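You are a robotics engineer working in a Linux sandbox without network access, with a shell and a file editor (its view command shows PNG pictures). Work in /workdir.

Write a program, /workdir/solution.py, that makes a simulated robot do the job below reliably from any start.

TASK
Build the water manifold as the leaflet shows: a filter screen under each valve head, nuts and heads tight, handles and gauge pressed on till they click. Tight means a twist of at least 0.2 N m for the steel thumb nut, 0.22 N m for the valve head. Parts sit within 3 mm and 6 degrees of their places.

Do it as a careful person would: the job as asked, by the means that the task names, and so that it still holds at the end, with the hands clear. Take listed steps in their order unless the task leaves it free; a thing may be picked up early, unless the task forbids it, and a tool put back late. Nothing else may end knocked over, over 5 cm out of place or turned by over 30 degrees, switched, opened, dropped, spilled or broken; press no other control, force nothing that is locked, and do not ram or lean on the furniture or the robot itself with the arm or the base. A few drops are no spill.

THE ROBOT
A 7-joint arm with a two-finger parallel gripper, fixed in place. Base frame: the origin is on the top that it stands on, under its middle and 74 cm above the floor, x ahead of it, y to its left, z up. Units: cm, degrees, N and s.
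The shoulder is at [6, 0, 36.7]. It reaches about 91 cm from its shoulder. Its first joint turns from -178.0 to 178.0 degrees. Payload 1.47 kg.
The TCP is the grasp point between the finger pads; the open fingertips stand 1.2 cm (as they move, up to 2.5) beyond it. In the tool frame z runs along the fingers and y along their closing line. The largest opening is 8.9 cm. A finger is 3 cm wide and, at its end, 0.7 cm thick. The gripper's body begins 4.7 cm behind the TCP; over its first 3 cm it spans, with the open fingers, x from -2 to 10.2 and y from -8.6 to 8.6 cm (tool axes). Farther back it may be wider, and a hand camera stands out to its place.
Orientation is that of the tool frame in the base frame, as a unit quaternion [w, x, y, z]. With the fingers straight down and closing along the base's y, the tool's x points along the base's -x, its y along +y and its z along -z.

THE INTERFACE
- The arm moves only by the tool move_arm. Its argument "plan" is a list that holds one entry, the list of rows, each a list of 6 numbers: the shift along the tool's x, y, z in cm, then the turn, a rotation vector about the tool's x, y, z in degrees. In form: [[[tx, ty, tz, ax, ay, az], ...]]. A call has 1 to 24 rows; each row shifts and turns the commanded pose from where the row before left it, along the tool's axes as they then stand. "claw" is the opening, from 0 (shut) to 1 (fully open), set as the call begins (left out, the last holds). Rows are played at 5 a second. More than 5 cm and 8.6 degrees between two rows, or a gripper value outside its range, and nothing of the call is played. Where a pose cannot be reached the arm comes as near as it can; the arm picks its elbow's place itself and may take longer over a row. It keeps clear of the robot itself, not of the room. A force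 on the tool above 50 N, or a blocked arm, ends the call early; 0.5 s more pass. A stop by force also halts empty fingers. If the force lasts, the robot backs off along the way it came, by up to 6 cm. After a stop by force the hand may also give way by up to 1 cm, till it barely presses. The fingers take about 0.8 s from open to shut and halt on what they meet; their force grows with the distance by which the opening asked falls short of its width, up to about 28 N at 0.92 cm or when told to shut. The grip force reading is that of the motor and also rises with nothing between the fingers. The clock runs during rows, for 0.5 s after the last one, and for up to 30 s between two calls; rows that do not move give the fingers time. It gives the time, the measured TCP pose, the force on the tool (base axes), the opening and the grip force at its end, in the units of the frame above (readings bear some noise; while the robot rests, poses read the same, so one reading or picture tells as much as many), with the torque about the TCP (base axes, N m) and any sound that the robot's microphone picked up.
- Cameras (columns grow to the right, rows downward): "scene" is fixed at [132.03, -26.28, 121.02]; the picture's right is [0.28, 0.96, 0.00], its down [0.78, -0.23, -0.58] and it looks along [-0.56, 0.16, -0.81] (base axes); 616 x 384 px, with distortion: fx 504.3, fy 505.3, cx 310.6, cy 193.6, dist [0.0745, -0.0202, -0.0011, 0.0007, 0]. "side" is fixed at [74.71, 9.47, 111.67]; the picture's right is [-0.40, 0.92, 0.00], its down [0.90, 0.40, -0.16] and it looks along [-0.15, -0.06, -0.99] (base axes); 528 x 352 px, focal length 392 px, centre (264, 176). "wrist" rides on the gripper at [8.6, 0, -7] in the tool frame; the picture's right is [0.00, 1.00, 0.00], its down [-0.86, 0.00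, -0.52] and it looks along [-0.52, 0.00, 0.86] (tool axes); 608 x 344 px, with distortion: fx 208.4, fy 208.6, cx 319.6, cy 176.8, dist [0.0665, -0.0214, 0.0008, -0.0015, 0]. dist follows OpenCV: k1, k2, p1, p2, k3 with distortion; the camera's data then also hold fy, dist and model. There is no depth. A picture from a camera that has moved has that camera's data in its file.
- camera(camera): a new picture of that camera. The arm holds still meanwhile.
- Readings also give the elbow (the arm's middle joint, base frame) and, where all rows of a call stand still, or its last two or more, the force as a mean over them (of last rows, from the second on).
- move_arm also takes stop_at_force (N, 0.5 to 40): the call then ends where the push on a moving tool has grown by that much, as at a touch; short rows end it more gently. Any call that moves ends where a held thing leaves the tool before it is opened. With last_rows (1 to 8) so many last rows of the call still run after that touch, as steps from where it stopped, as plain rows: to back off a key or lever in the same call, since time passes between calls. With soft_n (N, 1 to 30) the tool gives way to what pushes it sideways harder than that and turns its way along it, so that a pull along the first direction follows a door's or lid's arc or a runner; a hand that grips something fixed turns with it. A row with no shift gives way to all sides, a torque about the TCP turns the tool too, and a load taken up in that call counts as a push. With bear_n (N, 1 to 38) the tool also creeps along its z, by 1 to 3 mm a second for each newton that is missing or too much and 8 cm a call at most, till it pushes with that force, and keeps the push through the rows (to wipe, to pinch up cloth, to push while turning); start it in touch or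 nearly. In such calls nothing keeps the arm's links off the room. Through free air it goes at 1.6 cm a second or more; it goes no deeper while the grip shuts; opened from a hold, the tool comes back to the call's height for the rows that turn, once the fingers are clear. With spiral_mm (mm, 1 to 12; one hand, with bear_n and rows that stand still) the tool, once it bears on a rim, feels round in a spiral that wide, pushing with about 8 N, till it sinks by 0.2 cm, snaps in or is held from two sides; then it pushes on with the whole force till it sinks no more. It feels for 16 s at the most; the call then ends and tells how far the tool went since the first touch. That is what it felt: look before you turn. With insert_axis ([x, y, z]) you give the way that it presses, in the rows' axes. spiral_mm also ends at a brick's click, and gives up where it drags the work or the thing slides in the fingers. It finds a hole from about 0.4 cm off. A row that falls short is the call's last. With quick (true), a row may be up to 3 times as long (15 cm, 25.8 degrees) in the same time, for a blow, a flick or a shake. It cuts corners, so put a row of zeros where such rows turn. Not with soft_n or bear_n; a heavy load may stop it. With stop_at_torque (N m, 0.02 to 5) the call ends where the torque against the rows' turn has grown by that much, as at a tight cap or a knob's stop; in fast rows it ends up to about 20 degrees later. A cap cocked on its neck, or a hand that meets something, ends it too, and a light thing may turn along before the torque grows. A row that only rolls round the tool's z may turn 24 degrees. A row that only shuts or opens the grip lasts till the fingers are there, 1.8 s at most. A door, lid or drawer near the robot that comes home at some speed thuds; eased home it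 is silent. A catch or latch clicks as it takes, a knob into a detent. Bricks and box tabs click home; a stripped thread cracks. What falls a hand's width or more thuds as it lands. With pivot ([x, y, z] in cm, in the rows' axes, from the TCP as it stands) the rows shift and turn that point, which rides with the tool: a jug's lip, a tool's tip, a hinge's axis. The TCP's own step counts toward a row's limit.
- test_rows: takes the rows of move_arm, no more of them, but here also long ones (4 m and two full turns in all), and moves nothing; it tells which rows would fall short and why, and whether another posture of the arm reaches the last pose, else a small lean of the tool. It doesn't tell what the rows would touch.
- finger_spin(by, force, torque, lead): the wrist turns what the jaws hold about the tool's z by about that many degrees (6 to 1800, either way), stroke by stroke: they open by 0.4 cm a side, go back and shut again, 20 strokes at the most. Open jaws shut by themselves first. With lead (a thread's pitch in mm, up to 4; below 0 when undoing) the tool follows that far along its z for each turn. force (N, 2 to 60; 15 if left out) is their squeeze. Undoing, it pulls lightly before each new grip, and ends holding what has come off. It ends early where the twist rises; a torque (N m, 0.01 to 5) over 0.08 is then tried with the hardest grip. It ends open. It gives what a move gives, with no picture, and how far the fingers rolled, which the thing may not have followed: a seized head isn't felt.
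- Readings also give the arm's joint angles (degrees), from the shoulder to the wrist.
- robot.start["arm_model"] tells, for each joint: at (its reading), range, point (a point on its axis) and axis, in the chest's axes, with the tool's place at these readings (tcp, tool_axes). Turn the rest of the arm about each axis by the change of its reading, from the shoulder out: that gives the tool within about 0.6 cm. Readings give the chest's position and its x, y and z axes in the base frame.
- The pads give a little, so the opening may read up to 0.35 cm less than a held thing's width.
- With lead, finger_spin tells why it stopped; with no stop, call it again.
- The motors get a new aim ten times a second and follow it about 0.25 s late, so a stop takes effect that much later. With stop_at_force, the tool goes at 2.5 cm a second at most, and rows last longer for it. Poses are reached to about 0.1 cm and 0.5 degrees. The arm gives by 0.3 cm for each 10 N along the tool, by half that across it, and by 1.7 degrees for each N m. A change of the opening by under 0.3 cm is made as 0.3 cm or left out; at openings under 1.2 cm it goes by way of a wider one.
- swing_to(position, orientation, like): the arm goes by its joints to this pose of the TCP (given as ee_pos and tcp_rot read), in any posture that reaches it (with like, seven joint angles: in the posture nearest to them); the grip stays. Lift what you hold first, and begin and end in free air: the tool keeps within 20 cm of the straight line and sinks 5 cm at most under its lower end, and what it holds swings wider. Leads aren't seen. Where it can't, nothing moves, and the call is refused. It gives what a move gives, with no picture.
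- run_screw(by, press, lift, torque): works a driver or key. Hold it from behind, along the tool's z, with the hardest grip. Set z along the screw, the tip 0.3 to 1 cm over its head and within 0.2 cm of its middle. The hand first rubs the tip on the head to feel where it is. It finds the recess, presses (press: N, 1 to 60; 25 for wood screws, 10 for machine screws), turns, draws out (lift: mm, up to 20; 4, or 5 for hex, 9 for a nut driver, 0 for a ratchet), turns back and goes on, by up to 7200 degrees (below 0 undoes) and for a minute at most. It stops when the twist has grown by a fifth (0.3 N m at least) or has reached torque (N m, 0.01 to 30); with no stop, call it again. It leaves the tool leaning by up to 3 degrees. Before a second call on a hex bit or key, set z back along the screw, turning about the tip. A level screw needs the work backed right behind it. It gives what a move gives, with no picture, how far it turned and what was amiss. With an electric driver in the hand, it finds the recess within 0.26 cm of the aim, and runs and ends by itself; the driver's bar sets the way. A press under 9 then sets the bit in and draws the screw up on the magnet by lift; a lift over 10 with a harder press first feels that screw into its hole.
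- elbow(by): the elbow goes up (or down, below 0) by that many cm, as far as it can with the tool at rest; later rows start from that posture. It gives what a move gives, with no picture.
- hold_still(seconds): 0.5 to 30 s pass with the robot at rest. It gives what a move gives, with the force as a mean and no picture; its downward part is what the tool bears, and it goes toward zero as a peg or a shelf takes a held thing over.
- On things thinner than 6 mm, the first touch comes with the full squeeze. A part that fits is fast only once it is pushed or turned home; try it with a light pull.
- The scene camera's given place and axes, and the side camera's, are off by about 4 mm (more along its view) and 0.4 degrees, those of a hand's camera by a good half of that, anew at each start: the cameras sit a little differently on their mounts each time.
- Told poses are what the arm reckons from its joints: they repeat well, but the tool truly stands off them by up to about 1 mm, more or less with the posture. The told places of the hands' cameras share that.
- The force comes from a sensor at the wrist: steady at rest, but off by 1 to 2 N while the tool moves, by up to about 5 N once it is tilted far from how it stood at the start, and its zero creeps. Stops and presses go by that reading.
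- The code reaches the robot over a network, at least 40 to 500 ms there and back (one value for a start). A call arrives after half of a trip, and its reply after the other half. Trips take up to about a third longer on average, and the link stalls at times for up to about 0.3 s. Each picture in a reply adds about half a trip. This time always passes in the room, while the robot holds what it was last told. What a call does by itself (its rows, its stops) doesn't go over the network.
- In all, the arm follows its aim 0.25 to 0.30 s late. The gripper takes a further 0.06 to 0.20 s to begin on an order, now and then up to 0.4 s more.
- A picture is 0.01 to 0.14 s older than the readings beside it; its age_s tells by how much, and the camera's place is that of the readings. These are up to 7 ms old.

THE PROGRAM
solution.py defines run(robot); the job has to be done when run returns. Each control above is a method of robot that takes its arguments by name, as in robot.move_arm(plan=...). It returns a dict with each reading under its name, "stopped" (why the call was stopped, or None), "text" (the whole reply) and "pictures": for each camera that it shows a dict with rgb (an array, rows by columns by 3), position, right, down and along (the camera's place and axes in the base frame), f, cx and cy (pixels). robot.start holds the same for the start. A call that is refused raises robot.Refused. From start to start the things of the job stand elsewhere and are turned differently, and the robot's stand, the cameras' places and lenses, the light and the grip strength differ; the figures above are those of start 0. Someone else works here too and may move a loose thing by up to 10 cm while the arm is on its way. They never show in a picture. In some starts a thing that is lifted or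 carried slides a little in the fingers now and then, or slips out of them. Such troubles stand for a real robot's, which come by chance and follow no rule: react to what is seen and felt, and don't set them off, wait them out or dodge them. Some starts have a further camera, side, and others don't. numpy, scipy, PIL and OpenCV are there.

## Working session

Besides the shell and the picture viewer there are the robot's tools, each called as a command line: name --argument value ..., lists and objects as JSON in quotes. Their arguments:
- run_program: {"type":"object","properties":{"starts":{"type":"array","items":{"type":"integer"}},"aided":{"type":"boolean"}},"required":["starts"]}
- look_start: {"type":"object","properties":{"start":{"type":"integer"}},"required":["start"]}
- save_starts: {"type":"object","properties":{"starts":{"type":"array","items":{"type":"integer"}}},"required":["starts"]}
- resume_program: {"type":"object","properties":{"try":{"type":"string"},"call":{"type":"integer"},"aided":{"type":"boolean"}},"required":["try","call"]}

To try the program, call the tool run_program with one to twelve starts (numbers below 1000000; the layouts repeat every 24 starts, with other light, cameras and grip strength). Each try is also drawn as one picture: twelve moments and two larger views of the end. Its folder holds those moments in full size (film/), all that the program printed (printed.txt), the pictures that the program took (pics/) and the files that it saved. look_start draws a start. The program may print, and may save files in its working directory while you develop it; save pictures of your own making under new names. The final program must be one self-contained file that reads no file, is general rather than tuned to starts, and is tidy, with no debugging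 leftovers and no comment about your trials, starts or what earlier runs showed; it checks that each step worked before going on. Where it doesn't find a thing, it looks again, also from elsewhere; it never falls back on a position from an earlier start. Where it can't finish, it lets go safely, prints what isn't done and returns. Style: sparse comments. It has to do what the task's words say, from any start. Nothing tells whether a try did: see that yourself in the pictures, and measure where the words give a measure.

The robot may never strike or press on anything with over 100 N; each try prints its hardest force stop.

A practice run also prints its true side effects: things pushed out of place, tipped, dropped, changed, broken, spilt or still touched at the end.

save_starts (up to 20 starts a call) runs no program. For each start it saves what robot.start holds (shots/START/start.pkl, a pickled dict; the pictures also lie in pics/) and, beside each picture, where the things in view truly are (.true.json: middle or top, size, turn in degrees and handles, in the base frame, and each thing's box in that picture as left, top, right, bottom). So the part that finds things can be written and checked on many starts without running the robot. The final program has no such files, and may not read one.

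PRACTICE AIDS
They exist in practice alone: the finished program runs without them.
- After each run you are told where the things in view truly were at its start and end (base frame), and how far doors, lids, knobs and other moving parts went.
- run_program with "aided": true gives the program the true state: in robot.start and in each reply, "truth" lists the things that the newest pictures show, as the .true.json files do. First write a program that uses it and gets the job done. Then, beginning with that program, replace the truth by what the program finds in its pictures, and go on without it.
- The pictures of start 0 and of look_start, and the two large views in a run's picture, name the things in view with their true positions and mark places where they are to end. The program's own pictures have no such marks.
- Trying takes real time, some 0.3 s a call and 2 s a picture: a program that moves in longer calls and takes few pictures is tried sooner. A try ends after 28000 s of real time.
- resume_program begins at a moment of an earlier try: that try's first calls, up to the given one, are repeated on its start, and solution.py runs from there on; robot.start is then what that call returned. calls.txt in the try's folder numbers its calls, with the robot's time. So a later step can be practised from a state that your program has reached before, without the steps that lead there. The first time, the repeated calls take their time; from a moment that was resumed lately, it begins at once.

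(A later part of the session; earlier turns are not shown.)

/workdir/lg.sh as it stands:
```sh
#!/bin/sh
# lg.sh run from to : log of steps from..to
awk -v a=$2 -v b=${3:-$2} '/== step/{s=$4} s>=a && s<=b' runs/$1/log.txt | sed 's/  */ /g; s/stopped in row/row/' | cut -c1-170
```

run_program --starts '[48,51,54,56,58,59,62,63,69,70,71,76]' --aided true

```text
start 48: the program ran to its end; ended at 1828 s after 618 calls; force stops 0; side effects: none; picture: runs/028_start48/film.png
truly, at the start (base frame, cm): manifold bracket middle [51.0, -10.1, 4.5], turned 135.0 degrees; hot water bar middle [64.4, -37.9, 3.4], turned 135.0 degrees; cold water bar middle [70.1, -32.3, 3.4], turned 135.0 degrees; clamp bar middle [78.7, -30.5, 1.9], turned -135.0 degrees; clamp bar middle [81.7, -24.3, 1.9], turned 62.0 degrees; filter screen middle [68.4, -5.1, 2.5], turned 107.0 degrees; filter screen middle [33.1, -10.2, 2.5], turned 77.0 degrees; filter screen middle [40.5, 23.6, 2.5], turned -116.0 degrees; filter screen middle [28.2, 23.0, 2.5], turned -136.0 degrees; steel thumb nut middle [73.0, -9.8, 2.1], turned -165.0 degrees; steel thumb nut middle [66.4, -0.9, 2.1], turned -151.0 degrees; valve head middle [43.9, 15.5, 2.8], turned -11.0 degrees; valve head middle [40.6, 8.7, 2.8], turned 6.0 degrees; valve head middle [37.0, 19.1, 2.8], turned 30.0 degrees; valve head middle [23.5, 27.6, 1.4], turned -138.0 degrees; red valve handle middle [33.9, -1.4, 2.1], turned -55.0 degrees
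truly, at the end (base frame, cm): manifold bracket middle [50.9, -10.1, 4.5], turned 135.0 degrees; hot water bar middle [47.9, -13.3, 4.6], turned 135.0 degrees; cold water bar middle [54.1, -7.0, 4.6], turned 135.0 degrees; clamp bar middle [57.8, -17.8, 6.1], turned 135.0 degrees; clamp bar middle [43.3, -3.2, 6.1], turned -45.0 degrees; filter screen middle [51.4, -17.5, 6.7], turned 43.0 degrees; filter screen middle [49.9, -3.5, 6.7], turned -80.0 degrees; filter screen middle [57.7, -11.3, 6.7], turned 167.0 degrees; steel thumb nut middle [43.3, -3.2, 7.7], turned 104.0 degrees; steel thumb nut middle [57.8, -17.8, 7.7], turned 115.0 degrees; valve head middle [51.4, -17.5, 8.2], turned -50.0 degrees; valve head middle [43.7, -9.7, 8.2], turned -118.0 degrees; valve head middle [49.9, -3.5, 8.2], turned -36.0 degrees; valve head middle [57.6, -11.3, 8.2], turned -88.0 degrees; red valve handle middle [43.7, -9.7, 10.5], turned -120.0 degrees; red valve handle middle [51.4, -17.5, 10.5], turned 104.0 degrees
Fitted: hot bar
Fitted: cold bar
Fitted: clamp bar
Trying again: the clamp bar doesn't sit well in the jaws
Trying again: the clamp bar can't be gripped where it lies
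Fitted: clamp bar
Fitted: thumb nut
Fitted: thumb nut
Fitted: filter screen
Fitted: filter screen
Fitted: filter screen
Fitted: filter screen
Fitted: valve head
Fitted: valve head
Fitted: valve head
Fitted: valve head
Fitted: red handle
Fitted: red handle
Fitted: blue handle
Trying again: the blue handle slipped out of the fingers
Fitted: blue handle
Fitted: gauge
The manifold is built.

start 51: the program ran to its end; ended at 1720 s after 578 calls; force stops 0; side effects: none; picture: runs/028_start51/film.png
truly, at the start (base frame, cm): manifold bracket middle [54.8, -0.9, 4.5], turned 132.0 degrees; hot water bar middle [67.1, -29.2, 3.4], turned 132.0 degrees; cold water bar middle [73.0, -23.8, 3.4], turned 132.0 degrees; clamp bar middle [81.7, -22.4, 1.9], turned -138.0 degrees; clamp bar middle [85.4, -19.0, 1.9], turned -138.0 degrees; filter screen middle [67.5, 5.6, 2.5], turned -178.0 degrees; filter screen middle [38.7, -4.2, 2.5], turned 23.0 degrees; filter screen middle [53.5, 26.5, 2.5], turned -119.0 degrees; filter screen middle [27.3, 34.1, 0.7], turned -138.0 degrees; steel thumb nut middle [70.8, 1.7, 2.1], turned -95.0 degrees; steel thumb nut middle [87.9, -11.6, 2.1], turned 46.0 degrees; valve head middle [42.4, 28.9, 2.8], turned 7.0 degrees; valve head middle [35.8, 22.1, 2.8], turned 164.0 degrees; valve head middle [42.8, 40.8, 1.8], turned 123.0 degrees; valve head middle [26.1, 25.5, 2.8], turned -84.0 degrees; red valve handle middle [38.5, 9.4, 2.1], turned 94.0 degrees
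truly, at the end (base frame, cm): manifold bracket middle [54.8, -0.9, 4.5], turned 132.0 degrees; hot water bar middle [51.6, -3.8, 4.6], turned 132.0 degrees; cold water bar middle [58.2, 2.0, 4.6], turned 132.0 degrees; clamp bar middle [47.5, 6.3, 6.1], turned 132.0 degrees; clamp bar middle [61.4, -8.8, 6.1], turned 133.0 degrees; filter screen middle [54.1, 5.7, 6.7], turned -134.0 degrees; filter screen middle [61.5, -2.5, 6.7], turned -66.0 degrees; steel thumb nut middle [47.5, 6.4, 7.7], turned -160.0 degrees; steel thumb nut middle [61.3, -8.9, 7.7], turned 25.0 degrees; valve head middle [54.9, -8.2, 8.2], turned 33.0 degrees; valve head middle [47.5, -0.1, 8.2], turned 149.0 degrees; valve head middle [61.5, -2.4, 8.2], turned 30.0 degrees; valve head middle [54.0, 5.7, 8.2], turned -129.0 degrees; red valve handle middle [47.5, -0.1, 10.5], turned 80.0 degrees; red valve handle middle [54.9, -8.2, 10.5], turned 103.0 degrees; blue valve handle middle [54.1, 5.7, 10.5], turned 118.0 degrees
Fitted: hot bar
Fitted: cold bar
Fitted: clamp bar
Fitted: clamp bar
Fitted: thumb nut
Fitted: thumb nut
Fitted: filter screen
Fitted: filter screen
Fitted: filter screen
Fitted: filter screen
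Fitted: valve head
Fitted: valve head
Fitted: valve head
Fitted: valve head
Fitted: red handle
Fitted: red handle
Fitted: blue handle
Fitted: blue handle
Fitted: gauge
The manifold is built.

start 54: the program ran to its end; ended at 1689 s after 534 calls; force stops 0; side effects: none; picture: runs/028_start54/film.png
truly, at the start (base frame, cm): manifold bracket middle [47.4, 6.6, 4.5], turned 140.0 degrees; hot water bar middle [63.4, -19.8, 3.4], turned 140.0 degrees; cold water bar middle [68.6, -13.7, 3.4], turned 140.0 degrees; clamp bar middle [77.0, -11.0, 1.9], turned -130.0 degrees; clamp bar middle [86.9, -7.7, 1.9], turned -106.0 degrees; filter screen middle [36.6, 35.7, 2.5], turned -86.0 degrees; filter screen middle [35.5, 1.3, 2.5], turned -125.0 degrees; filter screen middle [39.7, 33.0, 2.5], turned -89.0 degrees; filter screen middle [17.6, 44.2, 1.3], turned -59.0 degrees; steel thumb nut middle [62.7, 12.5, 2.1], turned -97.0 degrees; steel thumb nut middle [76.9, 3.6, 2.1], turned 61.0 degrees; valve head middle [42.4, -5.5, 2.8], turned -22.0 degrees; valve head middle [32.0, 36.9, 2.8], turned 110.0 degrees; valve head middle [27.4, 9.8, 2.8], turned -157.0 degrees; valve head middle [15.6, 30.6, 2.8], turned -176.0 degrees; red valve handle middle [16.5, 16.5, 2.1], turned -133.0 degrees
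truly, at the end (base frame, cm): manifold bracket middle [47.4, 6.5, 4.5], turned 140.0 degrees; hot water bar middle [44.6, 3.1, 4.6], turned 140.0 degrees; cold water bar middle [50.3, 9.9, 4.6], turned 140.0 degrees; clamp bar middle [39.2, 12.7, 6.1], turned 140.0 degrees; clamp bar middle [54.9, -0.5, 6.1], turned 140.0 degrees; filter screen middle [45.8, 13.0, 6.7], turned -155.0 degrees; filter screen middle [40.1, 6.2, 6.7], turned -65.0 degrees; filter screen middle [48.5, -0.8, 6.7], turned -166.0 degrees; filter screen middle [54.2, 5.9, 6.7], turned -97.0 degrees; steel thumb nut middle [39.2, 12.7, 7.7], turned 171.0 degrees; steel thumb nut middle [55.0, -0.5, 7.7], turned 109.0 degrees; valve head middle [40.1, 6.2, 8.2], turned -82.0 degrees; valve head middle [45.7, 13.0, 8.2], turned -68.0 degrees; valve head middle [48.5, -0.8, 8.2], turned -148.0 degrees; valve head middle [54.2, 6.0, 8.2], turned -82.0 degrees; red valve handle middle [48.5, -0.8, 10.5], turned -129.0 degrees
Fitted: hot bar
Fitted: cold bar
Fitted: clamp bar
Fitted: clamp bar
Fitted: thumb nut
Fitted: thumb nut
Fitted: filter screen
Fitted: filter screen
Fitted: filter screen
Fitted: filter screen
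Fitted: valve head
Fitted: valve head
Fitted: valve head
Fitted: valve head
Fitted: red handle
Fitted: red handle
Fitted: blue handle
Fitted: blue handle
Fitted: gauge
The manifold is built.

start 56: the program ran to its end; ended at 1791 s after 615 calls; force stops 0; side effects: none; picture: runs/028_start56/film.png
truly, at the start (base frame, cm): manifold bracket middle [50.0, 2.6, 4.5], turned 133.0 degrees; hot water bar middle [62.9, -25.4, 3.4], turned 133.0 degrees; cold water bar middle [70.9, -20.5, 3.4], turned -55.0 degrees; clamp bar middle [77.4, -18.3, 1.9], turned -137.0 degrees; clamp bar middle [81.0, -17.6, 1.9], turned 44.0 degrees; filter screen middle [36.3, -0.3, 2.5], turned 121.0 degrees; filter screen middle [41.5, 33.2, 2.5], turned -82.0 degrees; filter screen middle [45.1, 28.5, 2.5], turned -73.0 degrees; filter screen middle [28.7, 33.3, 2.5], turned -157.0 degrees; steel thumb nut middle [72.2, 0.1, 2.1], turned 176.0 degrees; steel thumb nut middle [71.0, 11.8, 0.9], turned 108.0 degrees; valve head middle [33.7, 30.0, 2.8], turned 95.0 degrees; valve head middle [27.5, 25.2, 2.8], turned 46.0 degrees; valve head middle [39.8, 21.7, 2.8], turned -55.0 degrees; valve head middle [26.1, 39.8, 1.4], turned -26.0 degrees; red valve handle middle [31.1, 14.8, 2.1], turned -1.0 degrees
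truly, at the end (base frame, cm): manifold bracket middle [50.0, 2.6, 4.5], turned 134.0 degrees; hot water bar middle [46.8, -0.4, 4.6], turned 134.0 degrees; cold water bar middle [53.1, 5.7, 4.6], turned 134.0 degrees; clamp bar middle [42.5, 9.7, 6.1], turned 134.0 degrees; clamp bar middle [56.6, -5.2, 6.1], turned -46.0 degrees; filter screen middle [42.5, 3.1, 6.7], turned -179.0 degrees; filter screen middle [56.6, 1.3, 6.7], turned 70.0 degrees; steel thumb nut middle [56.7, -5.2, 7.7], turned 78.0 degrees; steel thumb nut middle [42.5, 9.7, 7.7], turned -159.0 degrees; valve head middle [48.9, 9.3, 8.2], turned -15.0 degrees; valve head middle [50.2, -4.7, 8.2], turned 39.0 degrees; valve head middle [42.6, 3.2, 8.2], turned -134.0 degrees; valve head middle [56.5, 1.3, 8.2], turned 96.0 degrees; red valve handle middle [42.6, 3.2, 10.5], turned -17.0 degrees; red valve handle middle [50.2, -4.7, 10.5], turned 44.0 degrees; blue valve handle middle [48.9, 9.3, 10.5], turned -61.0 degrees
Fitted: hot bar
Fitted: cold bar
Fitted: clamp bar
Fitted: clamp bar
Trying again: the thumb nut doesn't sit well in the jaws
Fitted: thumb nut
Fitted: thumb nut
Fitted: filter screen
Fitted: filter screen
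Fitted: filter screen
Fitted: filter screen
Fitted: valve head
Fitted: valve head
Fitted: valve head
Fitted: valve head
Fitted: red handle
Fitted: red handle
Fitted: blue handle
Fitted: blue handle
Fitted: gauge
The manifold is built.

start 58: the program ran to its end; ended at 2137 s after 792 calls; force stops 0; side effects: none; picture: runs/028_start58/film.png
truly, at the start (base frame, cm): manifold bracket middle [50.3, 14.7, 4.5], turned 142.0 degrees; hot water bar middle [67.1, -11.2, 3.4], turned 142.0 degrees; cold water bar middle [72.1, -4.9, 3.4], turned 142.0 degrees; clamp bar middle [82.9, -4.2, 1.9], turned -128.0 degrees; clamp bar middle [87.0, 4.7, 1.9], turned 101.0 degrees; filter screen middle [40.3, 7.3, 2.5], turned -148.0 degrees; filter screen middle [39.5, 45.2, 2.5], turned -113.0 degrees; filter screen middle [40.3, 40.5, 2.5], turned 36.0 degrees; filter screen middle [18.8, 28.6, 2.5], turned 41.0 degrees; steel thumb nut middle [73.1, 6.3, 2.1], turned -79.0 degrees; steel thumb nut middle [65.1, 22.8, 2.1], turned -94.0 degrees; valve head middle [37.1, 33.8, 2.8], turned -32.0 degrees; valve head middle [43.3, 35.7, 2.8], turned 133.0 degrees; valve head middle [28.4, 52.9, 2.8], turned 20.0 degrees; valve head middle [14.7, 44.2, 1.6], turned -52.0 degrees; red valve handle middle [30.2, 19.0, 2.1], turned 142.0 degrees
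truly, at the end (base frame, cm): manifold bracket middle [50.2, 14.7, 4.5], turned 142.0 degrees; hot water bar middle [47.5, 11.2, 4.6], turned 142.0 degrees; cold water bar middle [53.0, 18.1, 4.6], turned 142.0 degrees; clamp bar middle [57.9, 7.9, 6.1], turned 142.0 degrees; clamp bar middle [41.8, 20.6, 6.1], turned 142.0 degrees; filter screen middle [42.9, 14.2, 6.7], turned -94.0 degrees; filter screen middle [57.0, 14.3, 6.7], turned 162.0 degrees; filter screen middle [51.6, 7.4, 6.7], turned -48.0 degrees; filter screen middle [48.4, 21.1, 6.7], turned 5.0 degrees; steel thumb nut middle [41.8, 20.6, 7.7], turned -59.0 degrees; steel thumb nut middle [58.0, 7.9, 7.7], turned -128.0 degrees; valve head middle [51.5, 7.4, 8.2], turned -140.0 degrees; valve head middle [42.9, 14.2, 8.2], turned 55.0 degrees; valve head middle [48.3, 21.1, 8.2], turned -22.0 degrees; valve head middle [57.0, 14.3, 8.2], turned 113.0 degrees; red valve handle middle [42.9, 14.2, 10.5], turned 96.0 degrees
Fitted: hot bar
Trying again: the cold bar slipped out of the fingers
Trying again: the cold bar slipped out of the fingers
Fitted: cold bar
Fitted: clamp bar
Fitted: clamp bar
Fitted: thumb nut
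Fitted: thumb nut
Fitted: filter screen
Fitted: filter screen
Fitted: filter screen
Fitted: filter screen
Fitted: valve head
Fitted: valve head
Trying again: something lies where the part was to be put down
Trying again: the valve head slipped out of the fingers
Trying again: the valve head slipped out of the fingers
Fitted: valve head
Fitted: valve head
Fitted: red handle
Trying again: the red handle slipped out of the fingers
Fitted: red handle
Fitted: blue handle
Fitted: blue handle
Fitted: gauge
The manifold is built.

start 59: the program ran to its end; ended at 1796 s after 581 calls; force stops 0; side effects: none; picture: runs/028_start59/film.png
truly, at the start (base frame, cm): manifold bracket middle [53.4, -12.0, 4.5], turned 133.0 degrees; hot water bar middle [66.3, -40.1, 3.4], turned 133.0 degrees; cold water bar middle [72.1, -34.6, 3.4], turned 133.0 degrees; clamp bar middle [79.3, -32.6, 1.9], turned 47.0 degrees; clamp bar middle [78.2, -23.0, 1.9], turned -138.0 degrees; filter screen middle [39.7, 14.9, 2.5], turned -119.0 degrees; filter screen middle [46.1, 7.4, 2.5], turned -167.0 degrees; filter screen middle [46.4, 25.2, 0.7], turned -46.0 degrees; filter screen middle [29.9, 24.6, 1.3], turned -17.0 degrees; steel thumb nut middle [50.6, -29.3, 2.1], turned -93.0 degrees; steel thumb nut middle [61.7, -1.2, 2.1], turned -65.0 degrees; valve head middle [35.9, 6.9, 2.8], turned -70.0 degrees; valve head middle [55.7, 10.5, 2.8], turned 120.0 degrees; valve head middle [32.5, 11.5, 3.7], turned 133.0 degrees; valve head middle [23.2, 10.0, 2.8], turned -52.0 degrees; red valve handle middle [34.2, -4.8, 2.1], turned 133.0 degrees
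truly, at the end (base frame, cm): manifold bracket middle [53.5, -12.0, 4.5], turned 134.0 degrees; hot water bar middle [50.3, -15.0, 4.6], turned 133.0 degrees; cold water bar middle [56.7, -8.9, 4.6], turned 134.0 degrees; clamp bar middle [60.2, -19.9, 6.1], turned -47.0 degrees; clamp bar middle [45.9, -5.0, 6.1], turned 133.0 degrees; filter screen middle [53.8, -19.4, 6.7], turned -163.0 degrees; filter screen middle [52.5, -5.3, 6.7], turned -13.0 degrees; steel thumb nut middle [46.0, -4.9, 7.7], turned -104.0 degrees; steel thumb nut middle [60.2, -19.8, 7.7], turned 178.0 degrees; valve head middle [53.7, -19.4, 8.2], turned -165.0 degrees; valve head middle [46.1, -11.4, 8.2], turned 157.0 degrees; valve head middle [52.5, -5.3, 8.2], turned 158.0 degrees; valve head middle [60.1, -13.3, 8.2], turned -150.0 degrees; red valve handle middle [46.1, -11.4, 10.5], turned 104.0 degrees; red valve handle middle [53.7, -19.4, 10.5], turned -45.0 degrees; blue valve handle middle [52.5, -5.3, 10.5], turned 16.0 degrees
Fitted: hot bar
Fitted: cold bar
Fitted: clamp bar
Fitted: clamp bar
Fitted: thumb nut
Fitted: thumb nut
Fitted: filter screen
Fitted: filter screen
Trying again: the filter screen doesn't sit in its place
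Trying again: the filter screen doesn't go into its seat
Fitted: filter screen
Fitted: filter screen
Fitted: valve head
Fitted: valve head
Fitted: valve head
Fitted: valve head
Fitted: red handle
Fitted: red handle
Fitted: blue handle
Fitted: blue handle
Fitted: gauge
The manifold is built.

start 62: the program ran to its end; ended at 1910 s after 624 calls; force stops 0; side effects: none; picture: runs/028_start62/film.png
truly, at the start (base frame, cm): manifold bracket middle [34.7, -30.0, 4.5], turned 92.0 degrees; hot water bar middle [25.6, -59.5, 3.4], turned 92.0 degrees; cold water bar middle [33.6, -59.3, 3.4], turned 92.0 degrees; clamp bar middle [41.2, -63.9, 1.9], turned -178.0 degrees; clamp bar middle [49.1, -69.7, 1.9], turned 175.0 degrees; filter screen middle [53.1, 5.1, 1.3], turned 105.0 degrees; filter screen middle [20.5, -23.6, 2.5], turned 40.0 degrees; filter screen middle [19.6, -0.9, 2.5], turned 90.0 degrees; filter screen middle [45.3, 16.1, 1.3], turned -97.0 degrees; steel thumb nut middle [54.7, -56.7, 1.2], turned -86.0 degrees; steel thumb nut middle [54.4, -35.2, 1.2], turned 102.0 degrees; valve head middle [48.5, -14.7, 2.8], turned -178.0 degrees; valve head middle [36.3, 0.2, 2.8], turned -163.0 degrees; valve head middle [49.4, -29.8, 2.8], turned 63.0 degrees; valve head middle [29.8, 9.2, 2.8], turned -150.0 degrees; red valve handle middle [25.2, -11.8, 2.1], turned 92.0 degrees
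truly, at the end (base frame, cm): manifold bracket middle [34.7, -30.0, 4.5], turned 92.0 degrees; hot water bar middle [30.3, -30.1, 4.6], turned 92.0 degrees; cold water bar middle [39.1, -29.8, 4.6], turned 92.0 degrees; clamp bar middle [33.7, -19.7, 6.1], turned 92.0 degrees; clamp bar middle [34.6, -40.2, 6.1], turned 92.0 degrees; filter screen middle [38.3, -24.4, 6.7], turned 10.0 degrees; filter screen middle [30.0, -35.6, 6.7], turned 44.0 degrees; filter screen middle [38.7, -35.4, 6.7], turned -169.0 degrees; steel thumb nut middle [34.5, -40.3, 7.7], turned -142.0 degrees; steel thumb nut middle [33.8, -19.7, 7.7], turned 174.0 degrees; valve head middle [30.0, -35.6, 8.2], turned 169.0 degrees; valve head middle [38.4, -24.4, 8.2], turned -55.0 degrees; valve head middle [29.5, -24.6, 8.2], turned 169.0 degrees; valve head middle [38.8, -35.3, 8.2], turned -72.0 degrees; red valve handle middle [29.6, -24.6, 10.5], turned 62.0 degrees; red valve handle middle [30.0, -35.6, 10.5], turned 29.0 degrees
Fitted: hot bar
Fitted: cold bar
Fitted: clamp bar
Fitted: clamp bar
Fitted: thumb nut
Fitted: thumb nut
Fitted: filter screen
Fitted: filter screen
Fitted: filter screen
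Fitted: filter screen
Fitted: valve head
Fitted: valve head
Fitted: valve head
Fitted: valve head
Fitted: red handle
Fitted: red handle
Fitted: blue handle
Fitted: blue handle
Fitted: gauge
The manifold is built.

start 63: the program ran to its end; ended at 1802 s after 549 calls; force stops 0; side effects: none; picture: runs/028_start63/film.png
truly, at the start (base frame, cm): manifold bracket middle [33.1, -30.6, 4.5], turned 92.0 degrees; hot water bar middle [24.2, -60.1, 3.4], turned 92.0 degrees; cold water bar middle [32.2, -59.8, 3.4], turned 92.0 degrees; clamp bar middle [42.0, -61.1, 1.9], turned -113.0 degrees; clamp bar middle [45.8, -72.6, 1.8], turned 26.0 degrees; filter screen middle [51.0, -44.7, 2.5], turned -55.0 degrees; filter screen middle [20.2, -17.0, 2.5], turned -105.0 degrees; filter screen middle [39.3, 0.8, 2.5], turned -150.0 degrees; filter screen middle [37.0, 4.6, 2.5], turned 52.0 degrees; steel thumb nut middle [50.8, -54.1, 2.1], turned -101.0 degrees; steel thumb nut middle [45.4, -38.4, 2.1], turned 23.0 degrees; valve head middle [45.9, -32.4, 2.8], turned 93.0 degrees; valve head middle [50.8, -15.6, 2.1], turned -86.0 degrees; valve head middle [46.6, -5.6, 2.8], turned -91.0 degrees; valve head middle [42.0, 6.9, 2.8], turned -41.0 degrees; red valve handle middle [26.3, -11.6, 2.1], turned 2.0 degrees
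truly, at the end (base frame, cm): manifold bracket middle [33.1, -30.6, 4.5], turned 92.0 degrees; hot water bar middle [28.8, -30.8, 4.6], turned 92.0 degrees; cold water bar middle [37.6, -30.5, 4.6], turned 92.0 degrees; clamp bar middle [32.3, -20.4, 6.1], turned -88.0 degrees; clamp bar middle [33.1, -40.9, 6.1], turned -87.0 degrees; filter screen middle [37.3, -36.1, 6.7], turned -7.0 degrees; steel thumb nut middle [33.0, -40.9, 7.7], turned -161.0 degrees; steel thumb nut middle [32.2, -20.3, 7.7], turned -1.0 degrees; valve head middle [28.0, -25.3, 8.2], turned 110.0 degrees; valve head middle [28.5, -36.3, 8.2], turned -71.0 degrees; valve head middle [36.8, -25.0, 8.2], turned -145.0 degrees; valve head middle [37.3, -36.0, 8.2], turned 171.0 degrees; red valve handle middle [28.0, -25.3, 10.5], turned -13.0 degrees; red valve handle middle [28.5, -36.3, 10.5], turned 63.0 degrees; blue valve handle middle [36.8, -25.0, 10.5], turned -43.0 degrees; blue valve handle middle [37.3, -36.0, 10.5], turned -87.0 degrees
Fitted: hot bar
Fitted: cold bar
Fitted: clamp bar
Fitted: clamp bar
Fitted: thumb nut
Fitted: thumb nut
Fitted: filter screen
Fitted: filter screen
Fitted: filter screen
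Fitted: filter screen
Fitted: valve head
Fitted: valve head
Fitted: valve head
Fitted: valve head
Fitted: red handle
Fitted: red handle
Fitted: blue handle
Fitted: blue handle
Fitted: gauge
The manifold is built.

start 69: the program ran to its end; ended at 1887 s after 614 calls; force stops 0; side effects: none; picture: runs/028_start69/film.png
truly, at the start (base frame, cm): manifold bracket middle [52.2, 5.8, 4.5], turned 134.0 degrees; hot water bar middle [65.3, -22.2, 3.4], turned 134.0 degrees; cold water bar middle [71.0, -16.6, 3.4], turned 134.0 degrees; clamp bar middle [77.2, -12.6, 1.9], turned 41.0 degrees; clamp bar middle [86.7, -10.0, 1.9], turned 18.0 degrees; filter screen middle [65.3, 16.4, 2.5], turned 107.0 degrees; filter screen middle [43.8, 45.1, 0.7], turned -45.0 degrees; filter screen middle [54.5, 30.6, 0.7], turned -46.0 degrees; filter screen middle [29.3, 33.9, 2.5], turned -39.0 degrees; steel thumb nut middle [65.4, -31.1, 1.2], turned -46.0 degrees; steel thumb nut middle [71.1, 5.4, 2.1], turned -94.0 degrees; valve head middle [66.3, 9.6, 2.8], turned -49.0 degrees; valve head middle [43.4, 36.8, 2.8], turned 122.0 degrees; valve head middle [38.3, 27.0, 2.8], turned -16.0 degrees; valve head middle [28.4, 44.8, 1.6], turned -72.0 degrees; red valve handle middle [32.9, 12.9, 2.1], turned 134.0 degrees
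truly, at the end (base frame, cm): manifold bracket middle [52.1, 5.7, 4.5], turned 134.0 degrees; hot water bar middle [49.0, 2.7, 4.6], turned 134.0 degrees; cold water bar middle [55.4, 8.8, 4.6], turned 134.0 degrees; clamp bar middle [44.6, 12.8, 6.1], turned -46.0 degrees; clamp bar middle [59.0, -2.0, 6.1], turned 134.0 degrees; filter screen middle [44.9, 6.3, 6.7], turned 18.0 degrees; filter screen middle [58.8, 4.5, 6.7], turned 153.0 degrees; filter screen middle [52.4, -1.6, 6.7], turned -176.0 degrees; filter screen middle [51.2, 12.4, 6.7], turned -9.0 degrees; steel thumb nut middle [58.9, -2.1, 7.7], turned -144.0 degrees; steel thumb nut middle [44.6, 12.8, 7.7], turned -153.0 degrees; valve head middle [44.8, 6.3, 8.2], turned -16.0 degrees; valve head middle [51.2, 12.4, 8.2], turned -75.0 degrees; valve head middle [52.4, -1.6, 8.2], turned -30.0 degrees; valve head middle [58.8, 4.5, 8.2], turned 164.0 degrees; red valve handle middle [44.8, 6.3, 10.5], turned 90.0 degrees
Fitted: hot bar
Fitted: cold bar
Fitted: clamp bar
Trying again: the clamp bar slipped out of the fingers
Fitted: clamp bar
Fitted: thumb nut
Fitted: thumb nut
Fitted: filter screen
Fitted: filter screen
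Fitted: filter screen
Fitted: filter screen
Fitted: valve head
Fitted: valve head
Fitted: valve head
Fitted: valve head
Fitted: red handle
Fitted: red handle
Fitted: blue handle
Fitted: blue handle
Fitted: gauge
The manifold is built.

start 70: the program ran to its end; ended at 1798 s after 598 calls; force stops 0; side effects: none; picture: runs/028_start70/film.png
truly, at the start (base frame, cm): manifold bracket middle [52.4, 11.8, 4.4], turned 137.0 degrees; hot water bar middle [67.0, -15.4, 3.3], turned 137.0 degrees; cold water bar middle [72.4, -9.5, 3.3], turned 137.0 degrees; clamp bar middle [81.0, -9.8, 1.9], turned -128.0 degrees; clamp bar middle [84.4, -3.6, 1.9], turned -133.0 degrees; filter screen middle [44.9, 37.8, 2.5], turned -156.0 degrees; filter screen middle [35.1, 31.1, 2.5], turned -5.0 degrees; filter screen middle [29.1, 10.5, 0.7], turned 139.0 degrees; filter screen middle [22.0, 44.9, 1.3], turned 99.0 degrees; steel thumb nut middle [48.7, -1.3, 2.1], turned -52.0 degrees; steel thumb nut middle [69.2, 14.1, 2.1], turned -161.0 degrees; valve head middle [38.3, 6.6, 2.8], turned -106.0 degrees; valve head middle [44.0, 31.5, 2.8], turned -118.0 degrees; valve head middle [54.3, 33.6, 2.8], turned -171.0 degrees; valve head middle [27.3, 48.3, 2.0], turned 44.0 degrees; red valve handle middle [32.6, 16.3, 2.1], turned 13.0 degrees
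truly, at the end (base frame, cm): manifold bracket middle [52.4, 11.8, 4.4], turned 137.0 degrees; hot water bar middle [49.5, 8.5, 4.6], turned 137.0 degrees; cold water bar middle [55.4, 15.0, 4.6], turned 137.0 degrees; clamp bar middle [44.5, 18.4, 6.1], turned 137.0 degrees; clamp bar middle [59.6, 4.3, 6.1], turned 137.0 degrees; filter screen middle [51.1, 18.3, 6.7], turned -152.0 degrees; filter screen middle [53.1, 4.4, 6.7], turned 51.0 degrees; filter screen middle [45.1, 11.9, 6.7], turned 20.0 degrees; filter screen middle [59.1, 10.9, 6.7], turned -33.0 degrees; steel thumb nut middle [59.6, 4.4, 7.7], turned -76.0 degrees; steel thumb nut middle [44.5, 18.4, 7.7], turned -178.0 degrees; valve head middle [59.1, 10.9, 8.2], turned -70.0 degrees; valve head middle [45.1, 11.9, 8.2], turned -130.0 degrees; valve head middle [53.1, 4.3, 8.2], turned 151.0 degrees; valve head middle [51.0, 18.4, 8.2], turned -10.0 degrees; red valve handle middle [45.1, 11.9, 10.5], turned -13.0 degrees
Trying again: the hot bar slipped out of the fingers
Fitted: hot bar
Fitted: cold bar
Trying again: the clamp bar doesn't sit well in the jaws
Fitted: clamp bar
Fitted: clamp bar
Fitted: thumb nut
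Fitted: thumb nut
Fitted: filter screen
Fitted: filter screen
Fitted: filter screen
Fitted: filter screen
Trying again: the valve head slipped out of the fingers
Fitted: valve head
Fitted: valve head
Fitted: valve head
Fitted: valve head
Fitted: red handle
Fitted: red handle
Fitted: blue handle
Fitted: blue handle
Fitted: gauge
The manifold is built.

start 71: the program ran to its end; ended at 1673 s after 547 calls; force stops 0; side effects: none; picture: runs/028_start71/film.png
truly, at the start (base frame, cm): manifold bracket middle [48.6, -7.5, 4.5], turned 136.0 degrees; hot water bar middle [62.8, -34.9, 3.4], turned 136.0 degrees; cold water bar middle [78.6, -37.9, 3.0], turned -36.0 degrees; clamp bar middle [76.9, -27.1, 1.9], turned -134.0 degrees; clamp bar middle [80.4, -23.5, 1.9], turned -134.0 degrees; filter screen middle [50.0, 15.3, 2.5], turned -126.0 degrees; filter screen middle [46.9, 18.4, 2.5], turned -124.0 degrees; filter screen middle [59.3, 1.4, 2.5], turned 160.0 degrees; filter screen middle [33.6, 29.2, 2.5], turned 6.0 degrees; steel thumb nut middle [70.2, -6.7, 2.1], turned -73.0 degrees; steel thumb nut middle [78.4, -12.5, 2.1], turned 7.0 degrees; valve head middle [36.0, 6.1, 3.7], turned 136.0 degrees; valve head middle [38.2, 12.4, 2.8], turned 144.0 degrees; valve head middle [40.0, 21.3, 2.8], turned -149.0 degrees; valve head middle [21.2, 13.4, 2.8], turned 41.0 degrees; red valve handle middle [31.1, 0.3, 2.1], turned -150.0 degrees
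truly, at the end (base frame, cm): manifold bracket middle [48.6, -7.5, 4.5], turned 136.0 degrees; hot water bar middle [45.6, -10.7, 4.6], turned 136.0 degrees; cold water bar middle [51.8, -4.3, 4.6], turned 136.0 degrees; clamp bar middle [40.9, -0.7, 6.1], turned 136.0 degrees; clamp bar middle [55.7, -15.0, 6.1], turned 136.0 degrees; filter screen middle [55.3, -8.5, 6.7], turned -52.0 degrees; steel thumb nut middle [40.8, -0.7, 7.7], turned -76.0 degrees; steel thumb nut middle [55.7, -15.0, 7.7], turned -1.0 degrees; valve head middle [41.3, -7.2, 8.2], turned 100.0 degrees; valve head middle [49.2, -14.9, 8.2], turned -169.0 degrees; valve head middle [47.4, -0.9, 8.2], turned -155.0 degrees; valve head middle [55.4, -8.5, 8.2], turned 34.0 degrees; red valve handle middle [41.3, -7.2, 10.5], turned -179.0 degrees; red valve handle middle [49.2, -14.9, 10.5], turned -30.0 degrees; blue valve handle middle [47.4, -0.9, 10.5], turned 121.0 degrees; blue valve handle middle [55.4, -8.5, 10.5], turned 76.0 degrees
Fitted: hot bar
Fitted: cold bar
Fitted: clamp bar
Fitted: clamp bar
Fitted: thumb nut
Fitted: thumb nut
Fitted: filter screen
Fitted: filter screen
Fitted: filter screen
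Fitted: filter screen
Fitted: valve head
Fitted: valve head
Fitted: valve head
Fitted: valve head
Fitted: red handle
Fitted: red handle
Fitted: blue handle
Fitted: blue handle
Fitted: gauge
The manifold is built.

start 76: the program ran to its end; ended at 2128 s after 657 calls; force stops 1, the hardest at 63 N; side effects: none; picture: runs/028_start76/film.png
truly, at the start (base frame, cm): manifold bracket middle [45.2, 3.2, 4.5], turned 138.0 degrees; hot water bar middle [60.3, -23.7, 3.4], turned 138.0 degrees; cold water bar middle [67.6, -20.3, 3.4], turned 135.0 degrees; clamp bar middle [74.2, -15.4, 1.9], turned -132.0 degrees; clamp bar middle [81.6, -13.7, 1.9], turned -164.0 degrees; filter screen middle [27.7, 26.2, 2.5], turned 135.0 degrees; filter screen middle [31.7, 13.8, 2.5], turned -121.0 degrees; filter screen middle [36.8, 20.4, 2.5], turned -151.0 degrees; filter screen middle [16.9, 24.4, 2.5], turned -55.0 degrees; steel thumb nut middle [65.3, 11.4, 1.2], turned -52.0 degrees; steel thumb nut middle [65.4, -0.8, 2.1], turned -43.0 degrees; valve head middle [29.3, 41.0, 2.8], turned 113.0 degrees; valve head middle [27.2, 2.1, 2.8], turned -73.0 degrees; valve head middle [37.7, -6.7, 2.8], turned 122.0 degrees; valve head middle [17.4, 33.2, 2.8], turned 21.0 degrees; red valve handle middle [23.3, 6.4, 2.1], turned 154.0 degrees
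truly, at the end (base frame, cm): manifold bracket middle [45.2, 3.2, 4.5], turned 138.0 degrees; hot water bar middle [42.3, 0.0, 4.6], turned 138.0 degrees; cold water bar middle [48.2, 6.6, 4.6], turned 138.0 degrees; clamp bar middle [37.1, 9.8, 6.1], turned -42.0 degrees; clamp bar middle [52.5, -4.0, 6.1], turned -42.0 degrees; filter screen middle [43.7, 9.9, 6.7], turned 114.0 degrees; filter screen middle [37.8, 3.2, 6.7], turned 154.0 degrees; filter screen middle [46.1, -4.1, 6.7], turned 139.0 degrees; filter screen middle [51.9, 2.5, 6.7], turned -152.0 degrees; steel thumb nut middle [52.5, -4.0, 7.7], turned 95.0 degrees; steel thumb nut middle [37.2, 9.7, 7.7], turned 19.0 degrees; valve head middle [51.9, 2.5, 8.2], turned -148.0 degrees; valve head middle [46.1, -4.1, 8.2], turned 35.0 degrees; valve head middle [37.9, 3.2, 8.2], turned 15.0 degrees; valve head middle [43.7, 9.8, 8.2], turned -130.0 degrees; red valve handle middle [37.9, 3.3, 10.5], turned 123.0 degrees
Trying again: the hot bar isn't where it was
Fitted: hot bar
Fitted: cold bar
Fitted: clamp bar
Fitted: clamp bar
Fitted: thumb nut
Fitted: thumb nut
Fitted: filter screen
Fitted: filter screen
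Fitted: filter screen
Fitted: filter screen
Fitted: valve head
Fitted: valve head
Fitted: valve head
Fitted: valve head
Fitted: red handle
Fitted: red handle
Fitted: blue handle
Fitted: blue handle
Fitted: gauge
The manifold is built.
```

```bash
cd /workdir; grep -n -i "50 N\|above\|limit" runs/028_start76/log.txt | cut -c1-200; grep -B8 -A4 -i "force on the tool\( \| was\|\)" runs/028_start76/log.txt | sed 's/  */ /g' | cut -c1-200 | head -30; grep "== step" runs/028_start76/log.txt | awk '{for(i=1;i<=NF;i++) if($i=="t") printf "%s ",$(i+1)}'
```

```text
105: 56     travel fails 1 48 48 joints allow a turn about the tool's z of: [100.0, -240.0] [-114.2    0.    -0.1   85.8   -8.7  127.6   68.4] [ -35.  -10.   -0.  150.   -0.   93. -147.] t 581.3 B [20
 50 spin t 472.6 B [10.15 0.2 9.89] F [0.0, 0.1, 0.1] gap 3.55 fingers rolled: 720.0
 50 spin t 519.1 B [10.22 0.1 9.77] F [0.0, 0.1, 0.0] gap 3.55 the twist at the wrist rose to the torque asked for fingers rolled: 542.0
 51 align [ 0.01 -0.05 -0.06] 0.52
 51 confirm 0.53 [ 0.01 -0.01 7.7 ] -0.2 mb nut [-0.02 -0.09 0.06] tilt 0/0
 51 == step 5 thumb nut (-10.3, 0) call 150 t 522.8 wall 928 cpu 85 mem 214 things 20
 55 inspect thumb nut 4 0.0 0.13 thumb nut ?
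 55 search thumb nut 0
 56 travel fails 47 53 55 joints allow a turn about the tool's z of: [50.0, -300.0] [-128.6 -9.9 -5.6 120.6 -7.5 108.6 123.8] [-137. -13. -0. 148. -5. 86. 127.] t 576.1 B [31.22 53.32 37.84] F [5.9, 1
 56 travel fails 1 48 48 joints allow a turn about the tool's z of: [100.0, -240.0] [-114.2 0. -0.1 85.8 -8.7 127.6 68.4] [ -35. -10. -0. 150. -0. 93. -147.] t 581.3 B [20.73 59.44 51.67] F [2.2, 1.6,
 56 travel fails 1 36 41 joints allow a turn about the tool's z of: [220.0, -120.0] [-68. -2.6 31.1 116.6 1.5 113.1 -48. ] [ 3. -0. 0. 134. 4. 102. -106.] t 587.3 B [ 1.63 25.25 36.81] F [2.6, 1.4, -0
 58 search thumb nut 1
 73 inspect thumb nut 4 0.25 0.41 thumb nut mb nut [-0.02 -0.1 0.08] tilt 90/90
 73 plan 13.12 12.0 tilt 15.0 open 4.8 at [ -9.45 -20.08 1.12] 90.0
62.5 153.5 193.9 235.2 317.7 522.8 897.1 935.8 971.9 1008.9 1062.7 1238.7 1459.7 1647.3 1841.7 1896.8 1954.2 2011.7 2067.9 
```

```bash
cd /workdir && for r in 48 56 70; do echo == $r; grep -B5 -A3 "sit well" runs/028_start$r/log.txt | sed 's/  */ /g' | cut -c1-150; done; echo == 59; ./lg.sh 028_start59 8 8 | cut -c1-160
```

```text
== 48
 32 inspect clamp bar 2 8.58 0.64 clamp bar mp bar [-0.02 -0.04 0.03] tilt 0/0
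 32 plan 3.42 final tilt 30.0 open 3.9 at [-33.99 -5.95 1.92] 0.0
 33 recheck [-0.01 -0.01 0. ] 0.9 mp bar [-0. -0.03 -0.02] tilt 0/0
 33 lower -0.03 [0.08 0.1 ] t 206.1 B [-33.74 -6.06 4.4 ] F [0.2, 0.3, -2.1] gap 3.87 
 33 shut t 208.2 B [-33.73 -6.05 4.4 ] F [0.2, 0.3, -2.1] gap 0.0 
 33 TROUBLE the clamp bar doesn't sit well in the jaws t 209.9 B [-33.74 -6.04 4.39] F [0.2, 0.3, -2.2] gap 3.87 
 35 inspect clamp bar 2 2.24 0.58 clamp bar mp bar [-0.17 0.25 -0.1 ] tilt 0/92
 35 TROUBLE the clamp bar can't be gripped where it lies t 216.4 B [-30.47 -8.24 14.23] F [0.2, 0.3, -2.6] gap 8.88 
 37 inspect clamp bar 2 11.34 0.71 clamp bar mp bar [-0.02 0.02 0.03] tilt 0/0
== 56
 38 inspect thumb nut 2 1.41 0.54 thumb nut mb nut [ 0.01 -0.08 0.02] tilt 0/0
 38 plan 1.05 final tilt 0.0 open 4.8 at [-17.22 -14.75 2.11] 0.0
 39 recheck [-0.06 0.07 0. ] 0.59 mb nut [ 0.08 -0.15 -0.01] tilt 0/0
 39 lower 0.04 [-0.05 -0.02] t 258.8 B [-17.11 -14.7 4.1 ] F [-0.4, 0.2, -0.2] gap 4.83 
 39 shut t 260.6 B [-17.11 -14.7 4.1 ] F [-0.1, 0.0, -0.3] gap 0.0 
 39 TROUBLE the thumb nut doesn't sit well in the jaws t 262.5 B [-17.11 -14.7 4.09] F [-0.1, -0.1, -0.2] gap 4.77 
 41 forget thumb nut [72.12 0.15 2.11] 0.01
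 41 inspect thumb nut 2 0.59 0.54 thumb nut mb nut [-0.01 -0.1 0.07] tilt 180/180
 41 plan 25.62 90.0 tilt 67.5 open 4.8 at [ -7.87 -22.06 0.83] 180.0
== 70
 32 inspect clamp bar 2 7.15 0.67 clamp bar mp bar [-0.12 -0.07 -0. ] tilt 0/8
 32 plan 5.34 final tilt 30.0 open 3.9 at [-33.98 -11.2 1.92] 0.0
 33 recheck [-0.08 -0.09 0. ] 0.72 mp bar [-0.04 0.01 -0.02] tilt 0/0
 33 lower -0.05 [-0.03 -0.04] t 215.2 B [-31.75 -11.03 4.38] F [-0.7, 1.2, 1.1] gap 3.91 
 33 shut t 216.9 B [-31.75 -11.02 4.39] F [-0.7, 1.2, 0.9] gap 0.0 
 33 TROUBLE the clamp bar doesn't sit well in the jaws t 218.8 B [-31.75 -11.02 4.38] F [-0.6, 1.2, 1.0] gap 3.88 
 35 forget clamp bar [84.44 -3.61 1.92] 0.02
 35 inspect clamp bar 2 8.96 0.66 clamp bar mp bar [-0.08 -0.04 0. ] tilt 0/0
 35 plan 3.74 final tilt 22.5 open 3.9 at [-35.71 -4.29 1.92] 0.0
== 59
 62 == step 8 filter screen (5.5, -4.4) call 185 t 695.2 wall 1220 cpu 75 mem 213 things 20
 64 inspect filter screen 2 0.52 0.67 filter screen screen [ 0.01 -0.07 -0.04] tilt 90/90
 64 plan 5.43 final tilt 37.5 open 3.9 at [ 31.98 -20.81 0.74] 90.0
 65 recheck [-0.04 0.04 0. ] 0.53 screen [ 0.05 -0.12 -0.04] tilt 90/90
 65 lower 0.02 [0.09 0.07] t 711.8 B [ 32.08 -23.02 2.51] F [1.9, 1.5, 2.0] gap 3.88 
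 65 shut t 713.5 B [ 32.3 -23.06 2.61] F [-0.1, 4.1, 4.5] gap 1.48 
 65 lifted t 715.3 B [ 32.13 -22.97 7.49] F [-0.2, 0.3, 0.1] gap 1.48 
 66 hold True slip [-0.77 1.14] 6.05 sup 0.43 0.11 px 3.53 true screen [-0.06 0.16 0.07] tilt 90/90
 66 carried t 721.0 B [ 6.99 -2.95 16.53] F [0.0, 0.4, 0.1] gap 1.48 
 67 hold False slip [0.08 0.01] -0.21 sup 0.44 0.1 px 1.03 true screen [ 0.79 0.08 -1.13] tilt 7/0
 67 align [ 0.03 0.01 -0.06] 0.57
 67 lower -0.78 [ 0.11 -0.06] t 726.9 B [ 6.77 -3.07 10.7 ] F [-0.2, 0.4, 0.1] gap 1.48 
 67 released t 728.4 B [ 6.78 -3.06 10.7 ] F [-0.2, 0.3, 0.2] gap 2.85 
 68 align [ 0.01 0.01 -0.04] 0.54
 68 confirm 0.33 [0. 0.06 6.7 ] 0.52 screen [0.36 0.08 0.84] tilt 29/0
 68 TROUBLE the filter screen doesn't sit in its place t 730.3 B [ 6.73 -3.07 15.79] F [-0.2, 0.1, 0.0] gap 2.85 
 71 align [ 0.02 0. -0.01] 0.58
 71 examine filter screen 3 0.2 [ 0.03 -0.01 6.49] 6.58 screen [0.31 0.02 1.02] tilt 29/7
 73 inspect filter screen 2 0.11 0.52 filter screen screen [ 0.03 -0.03 -0.05] tilt 0/0
 73 plan 1.28 final tilt 0.0 open 3.9 at [42.82 -8.32 1.3 ] 0.0
 74 recheck [-0.01 0.01 0. ] 0.6 screen [ 0.04 -0.04 0. ] tilt 0/0
 74 lower -0.02 [ 0.03 -0.05] t 764.6 B [42.77 -8.31 4.04] F [0.0, 0.2, 0.4] gap 3.91 
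 74 shut t 766.6 B [42.78 -8.3 4.04] F [-0.2, 0.3, 0.4] gap 1.48 
 74 lifted t 768.4 B [42.78 -8.27 9. ] F [-0.1, 0.2, 0.1] gap 1.48 
 75 hold False slip [-0.04 0.16] 1.86 sup 0.59 0.05 px 1.23 true screen [ 0.05 -0.06 -0.04] tilt 1/0
 75 carried t 771.6 B [ 5.39 -4.34 15.38] F [0.0, 0.3, 0.1] gap 1.48 
 76 hold False slip [0.05 0.1 ] 1.55 sup 0.51 0.04 px 1.75 true screen [ 0.12 -0.1 0.04] tilt 1/0
 76 align [-0.01 0.01 -0. ] 0.52
 76 lower 2.33 [0.08 0.07] t 774.7 B [ 5.54 -4.48 12.82] F [0.3, 0.0, 2.1] gap 1.48 row 4: touch
 76 lower 2.19 [-0.12 -0.07] t 776.0 B [ 5.58 -4.24 12.68] F [-0.6, -0.1, 1.4] gap 1.48 row 2: touch
 76 carried t 779.2 B [ 5.52 -4.49 15.47] F [-0.1, 0.2, 0.1] gap 1.48 
 77 hold False slip [-0.05 0.09] 1.18 sup 0.58 0.02 px 0.36 true screen [-0.04 0. 0.03] tilt 1/0
 77 align [ 0.01 0. -0.01] 0.55
 77 lower 1.54 [-0.05 -0.05] t 782.6 B [ 5.54 -4.3 12.02] F [-0.2, 0.1, 0.8] gap 1.48 row 5: touch
 77 lower 1.54 [-0.02 -0.06] t 784.0 B [ 5.51 -4.31 12.02] F [-0.1, 0.1, 1.0] gap 1.48 row 3: touch
 77 carried t 786.6 B [ 5.48 -4.37 15.46] F [-0.1, 0.1, 0.2] gap 1.48 
 78 hold False slip [-0.08 0.12] 0.61 sup 0.66 0.02 px 0.32 true screen [-0.01 -0.04 0.02] tilt 0/0
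 78 align [ 0. -0.01 -0.01] 0.55
 78 lower 1.54 [-0.03 -0.02] t 790.0 B [ 5.54 -4.31 12.02] F [0.0, 0.0, 1.2] gap 1.48 row 5: touch
 78 lower 1.53 [ 0.04 -0.02] t 791.4 B [ 5.49 -4.36 12.01] F [-0.3, 0.0, 0.8] gap 1.48 row 3: touch
 78 carried t 794.0 B [ 5.52 -4.36 15.51] F [-0.1, 0.2, 0.1] gap 1.48 
 79 hold False slip [-0.07 0.1 ] 0.47 sup 0.67 -0.01 px 0.3 true screen [-0.03 -0. -0.03] tilt 1/0
 79 align [-0. -0.01 -0.01] 0.55
 79 lower 1.5 [0. 0.01] t 797.4 B [ 5.54 -4.35 11.98] F [-0.2, 0.1, 1.1] gap 1.48 row 5: touch
 79 lower 1.52 [ 0.07 -0.05] t 798.8 B [ 5.45 -4.36 12. ] F [-0.1, 0.2, 0.8] gap 1.48 row 3: touch
 79 TROUBLE the filter screen doesn't go into its seat t 800.2 B [ 5.58 -4.36 14.98] F [0.0, 0.1, 0.0] gap 1.48 
 79 carried t 803.9 B [19.99 -7. 10.22] F [-0.1, 0.3, 0.3] gap 1.48 
 80 hold False slip [-0. 0.04] 0.69 sup 0.53 0.02 px 0.47 true screen [ 0.1 -0.07 -0.02] tilt 1/0
 80 lower -0.03 [0.04 0.01] t 808.5 B [19.96 -7.03 5.21] F [0.0, 0.1, 0.6] gap 1.48 row 11: touch
 80 released t 810.3 B [19.96 -7.03 5.2 ] F [0.0, 0.1, 0.3] gap 2.93 
 83 align [0.03 0.01 0.01] 0.57
 83 examine filter screen 3 0.64 [-0.01 -0. 6.7 ] 0.0 screen [-0.01 -0.06 -0.02] tilt 0/0
 84 align [ 0.04 0.02 -0.02] 0.57
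 84 confirm 0.62 [0. 0. 6.7] -0.22 screen [-0.01 -0.07 0.02] tilt 0/0
```

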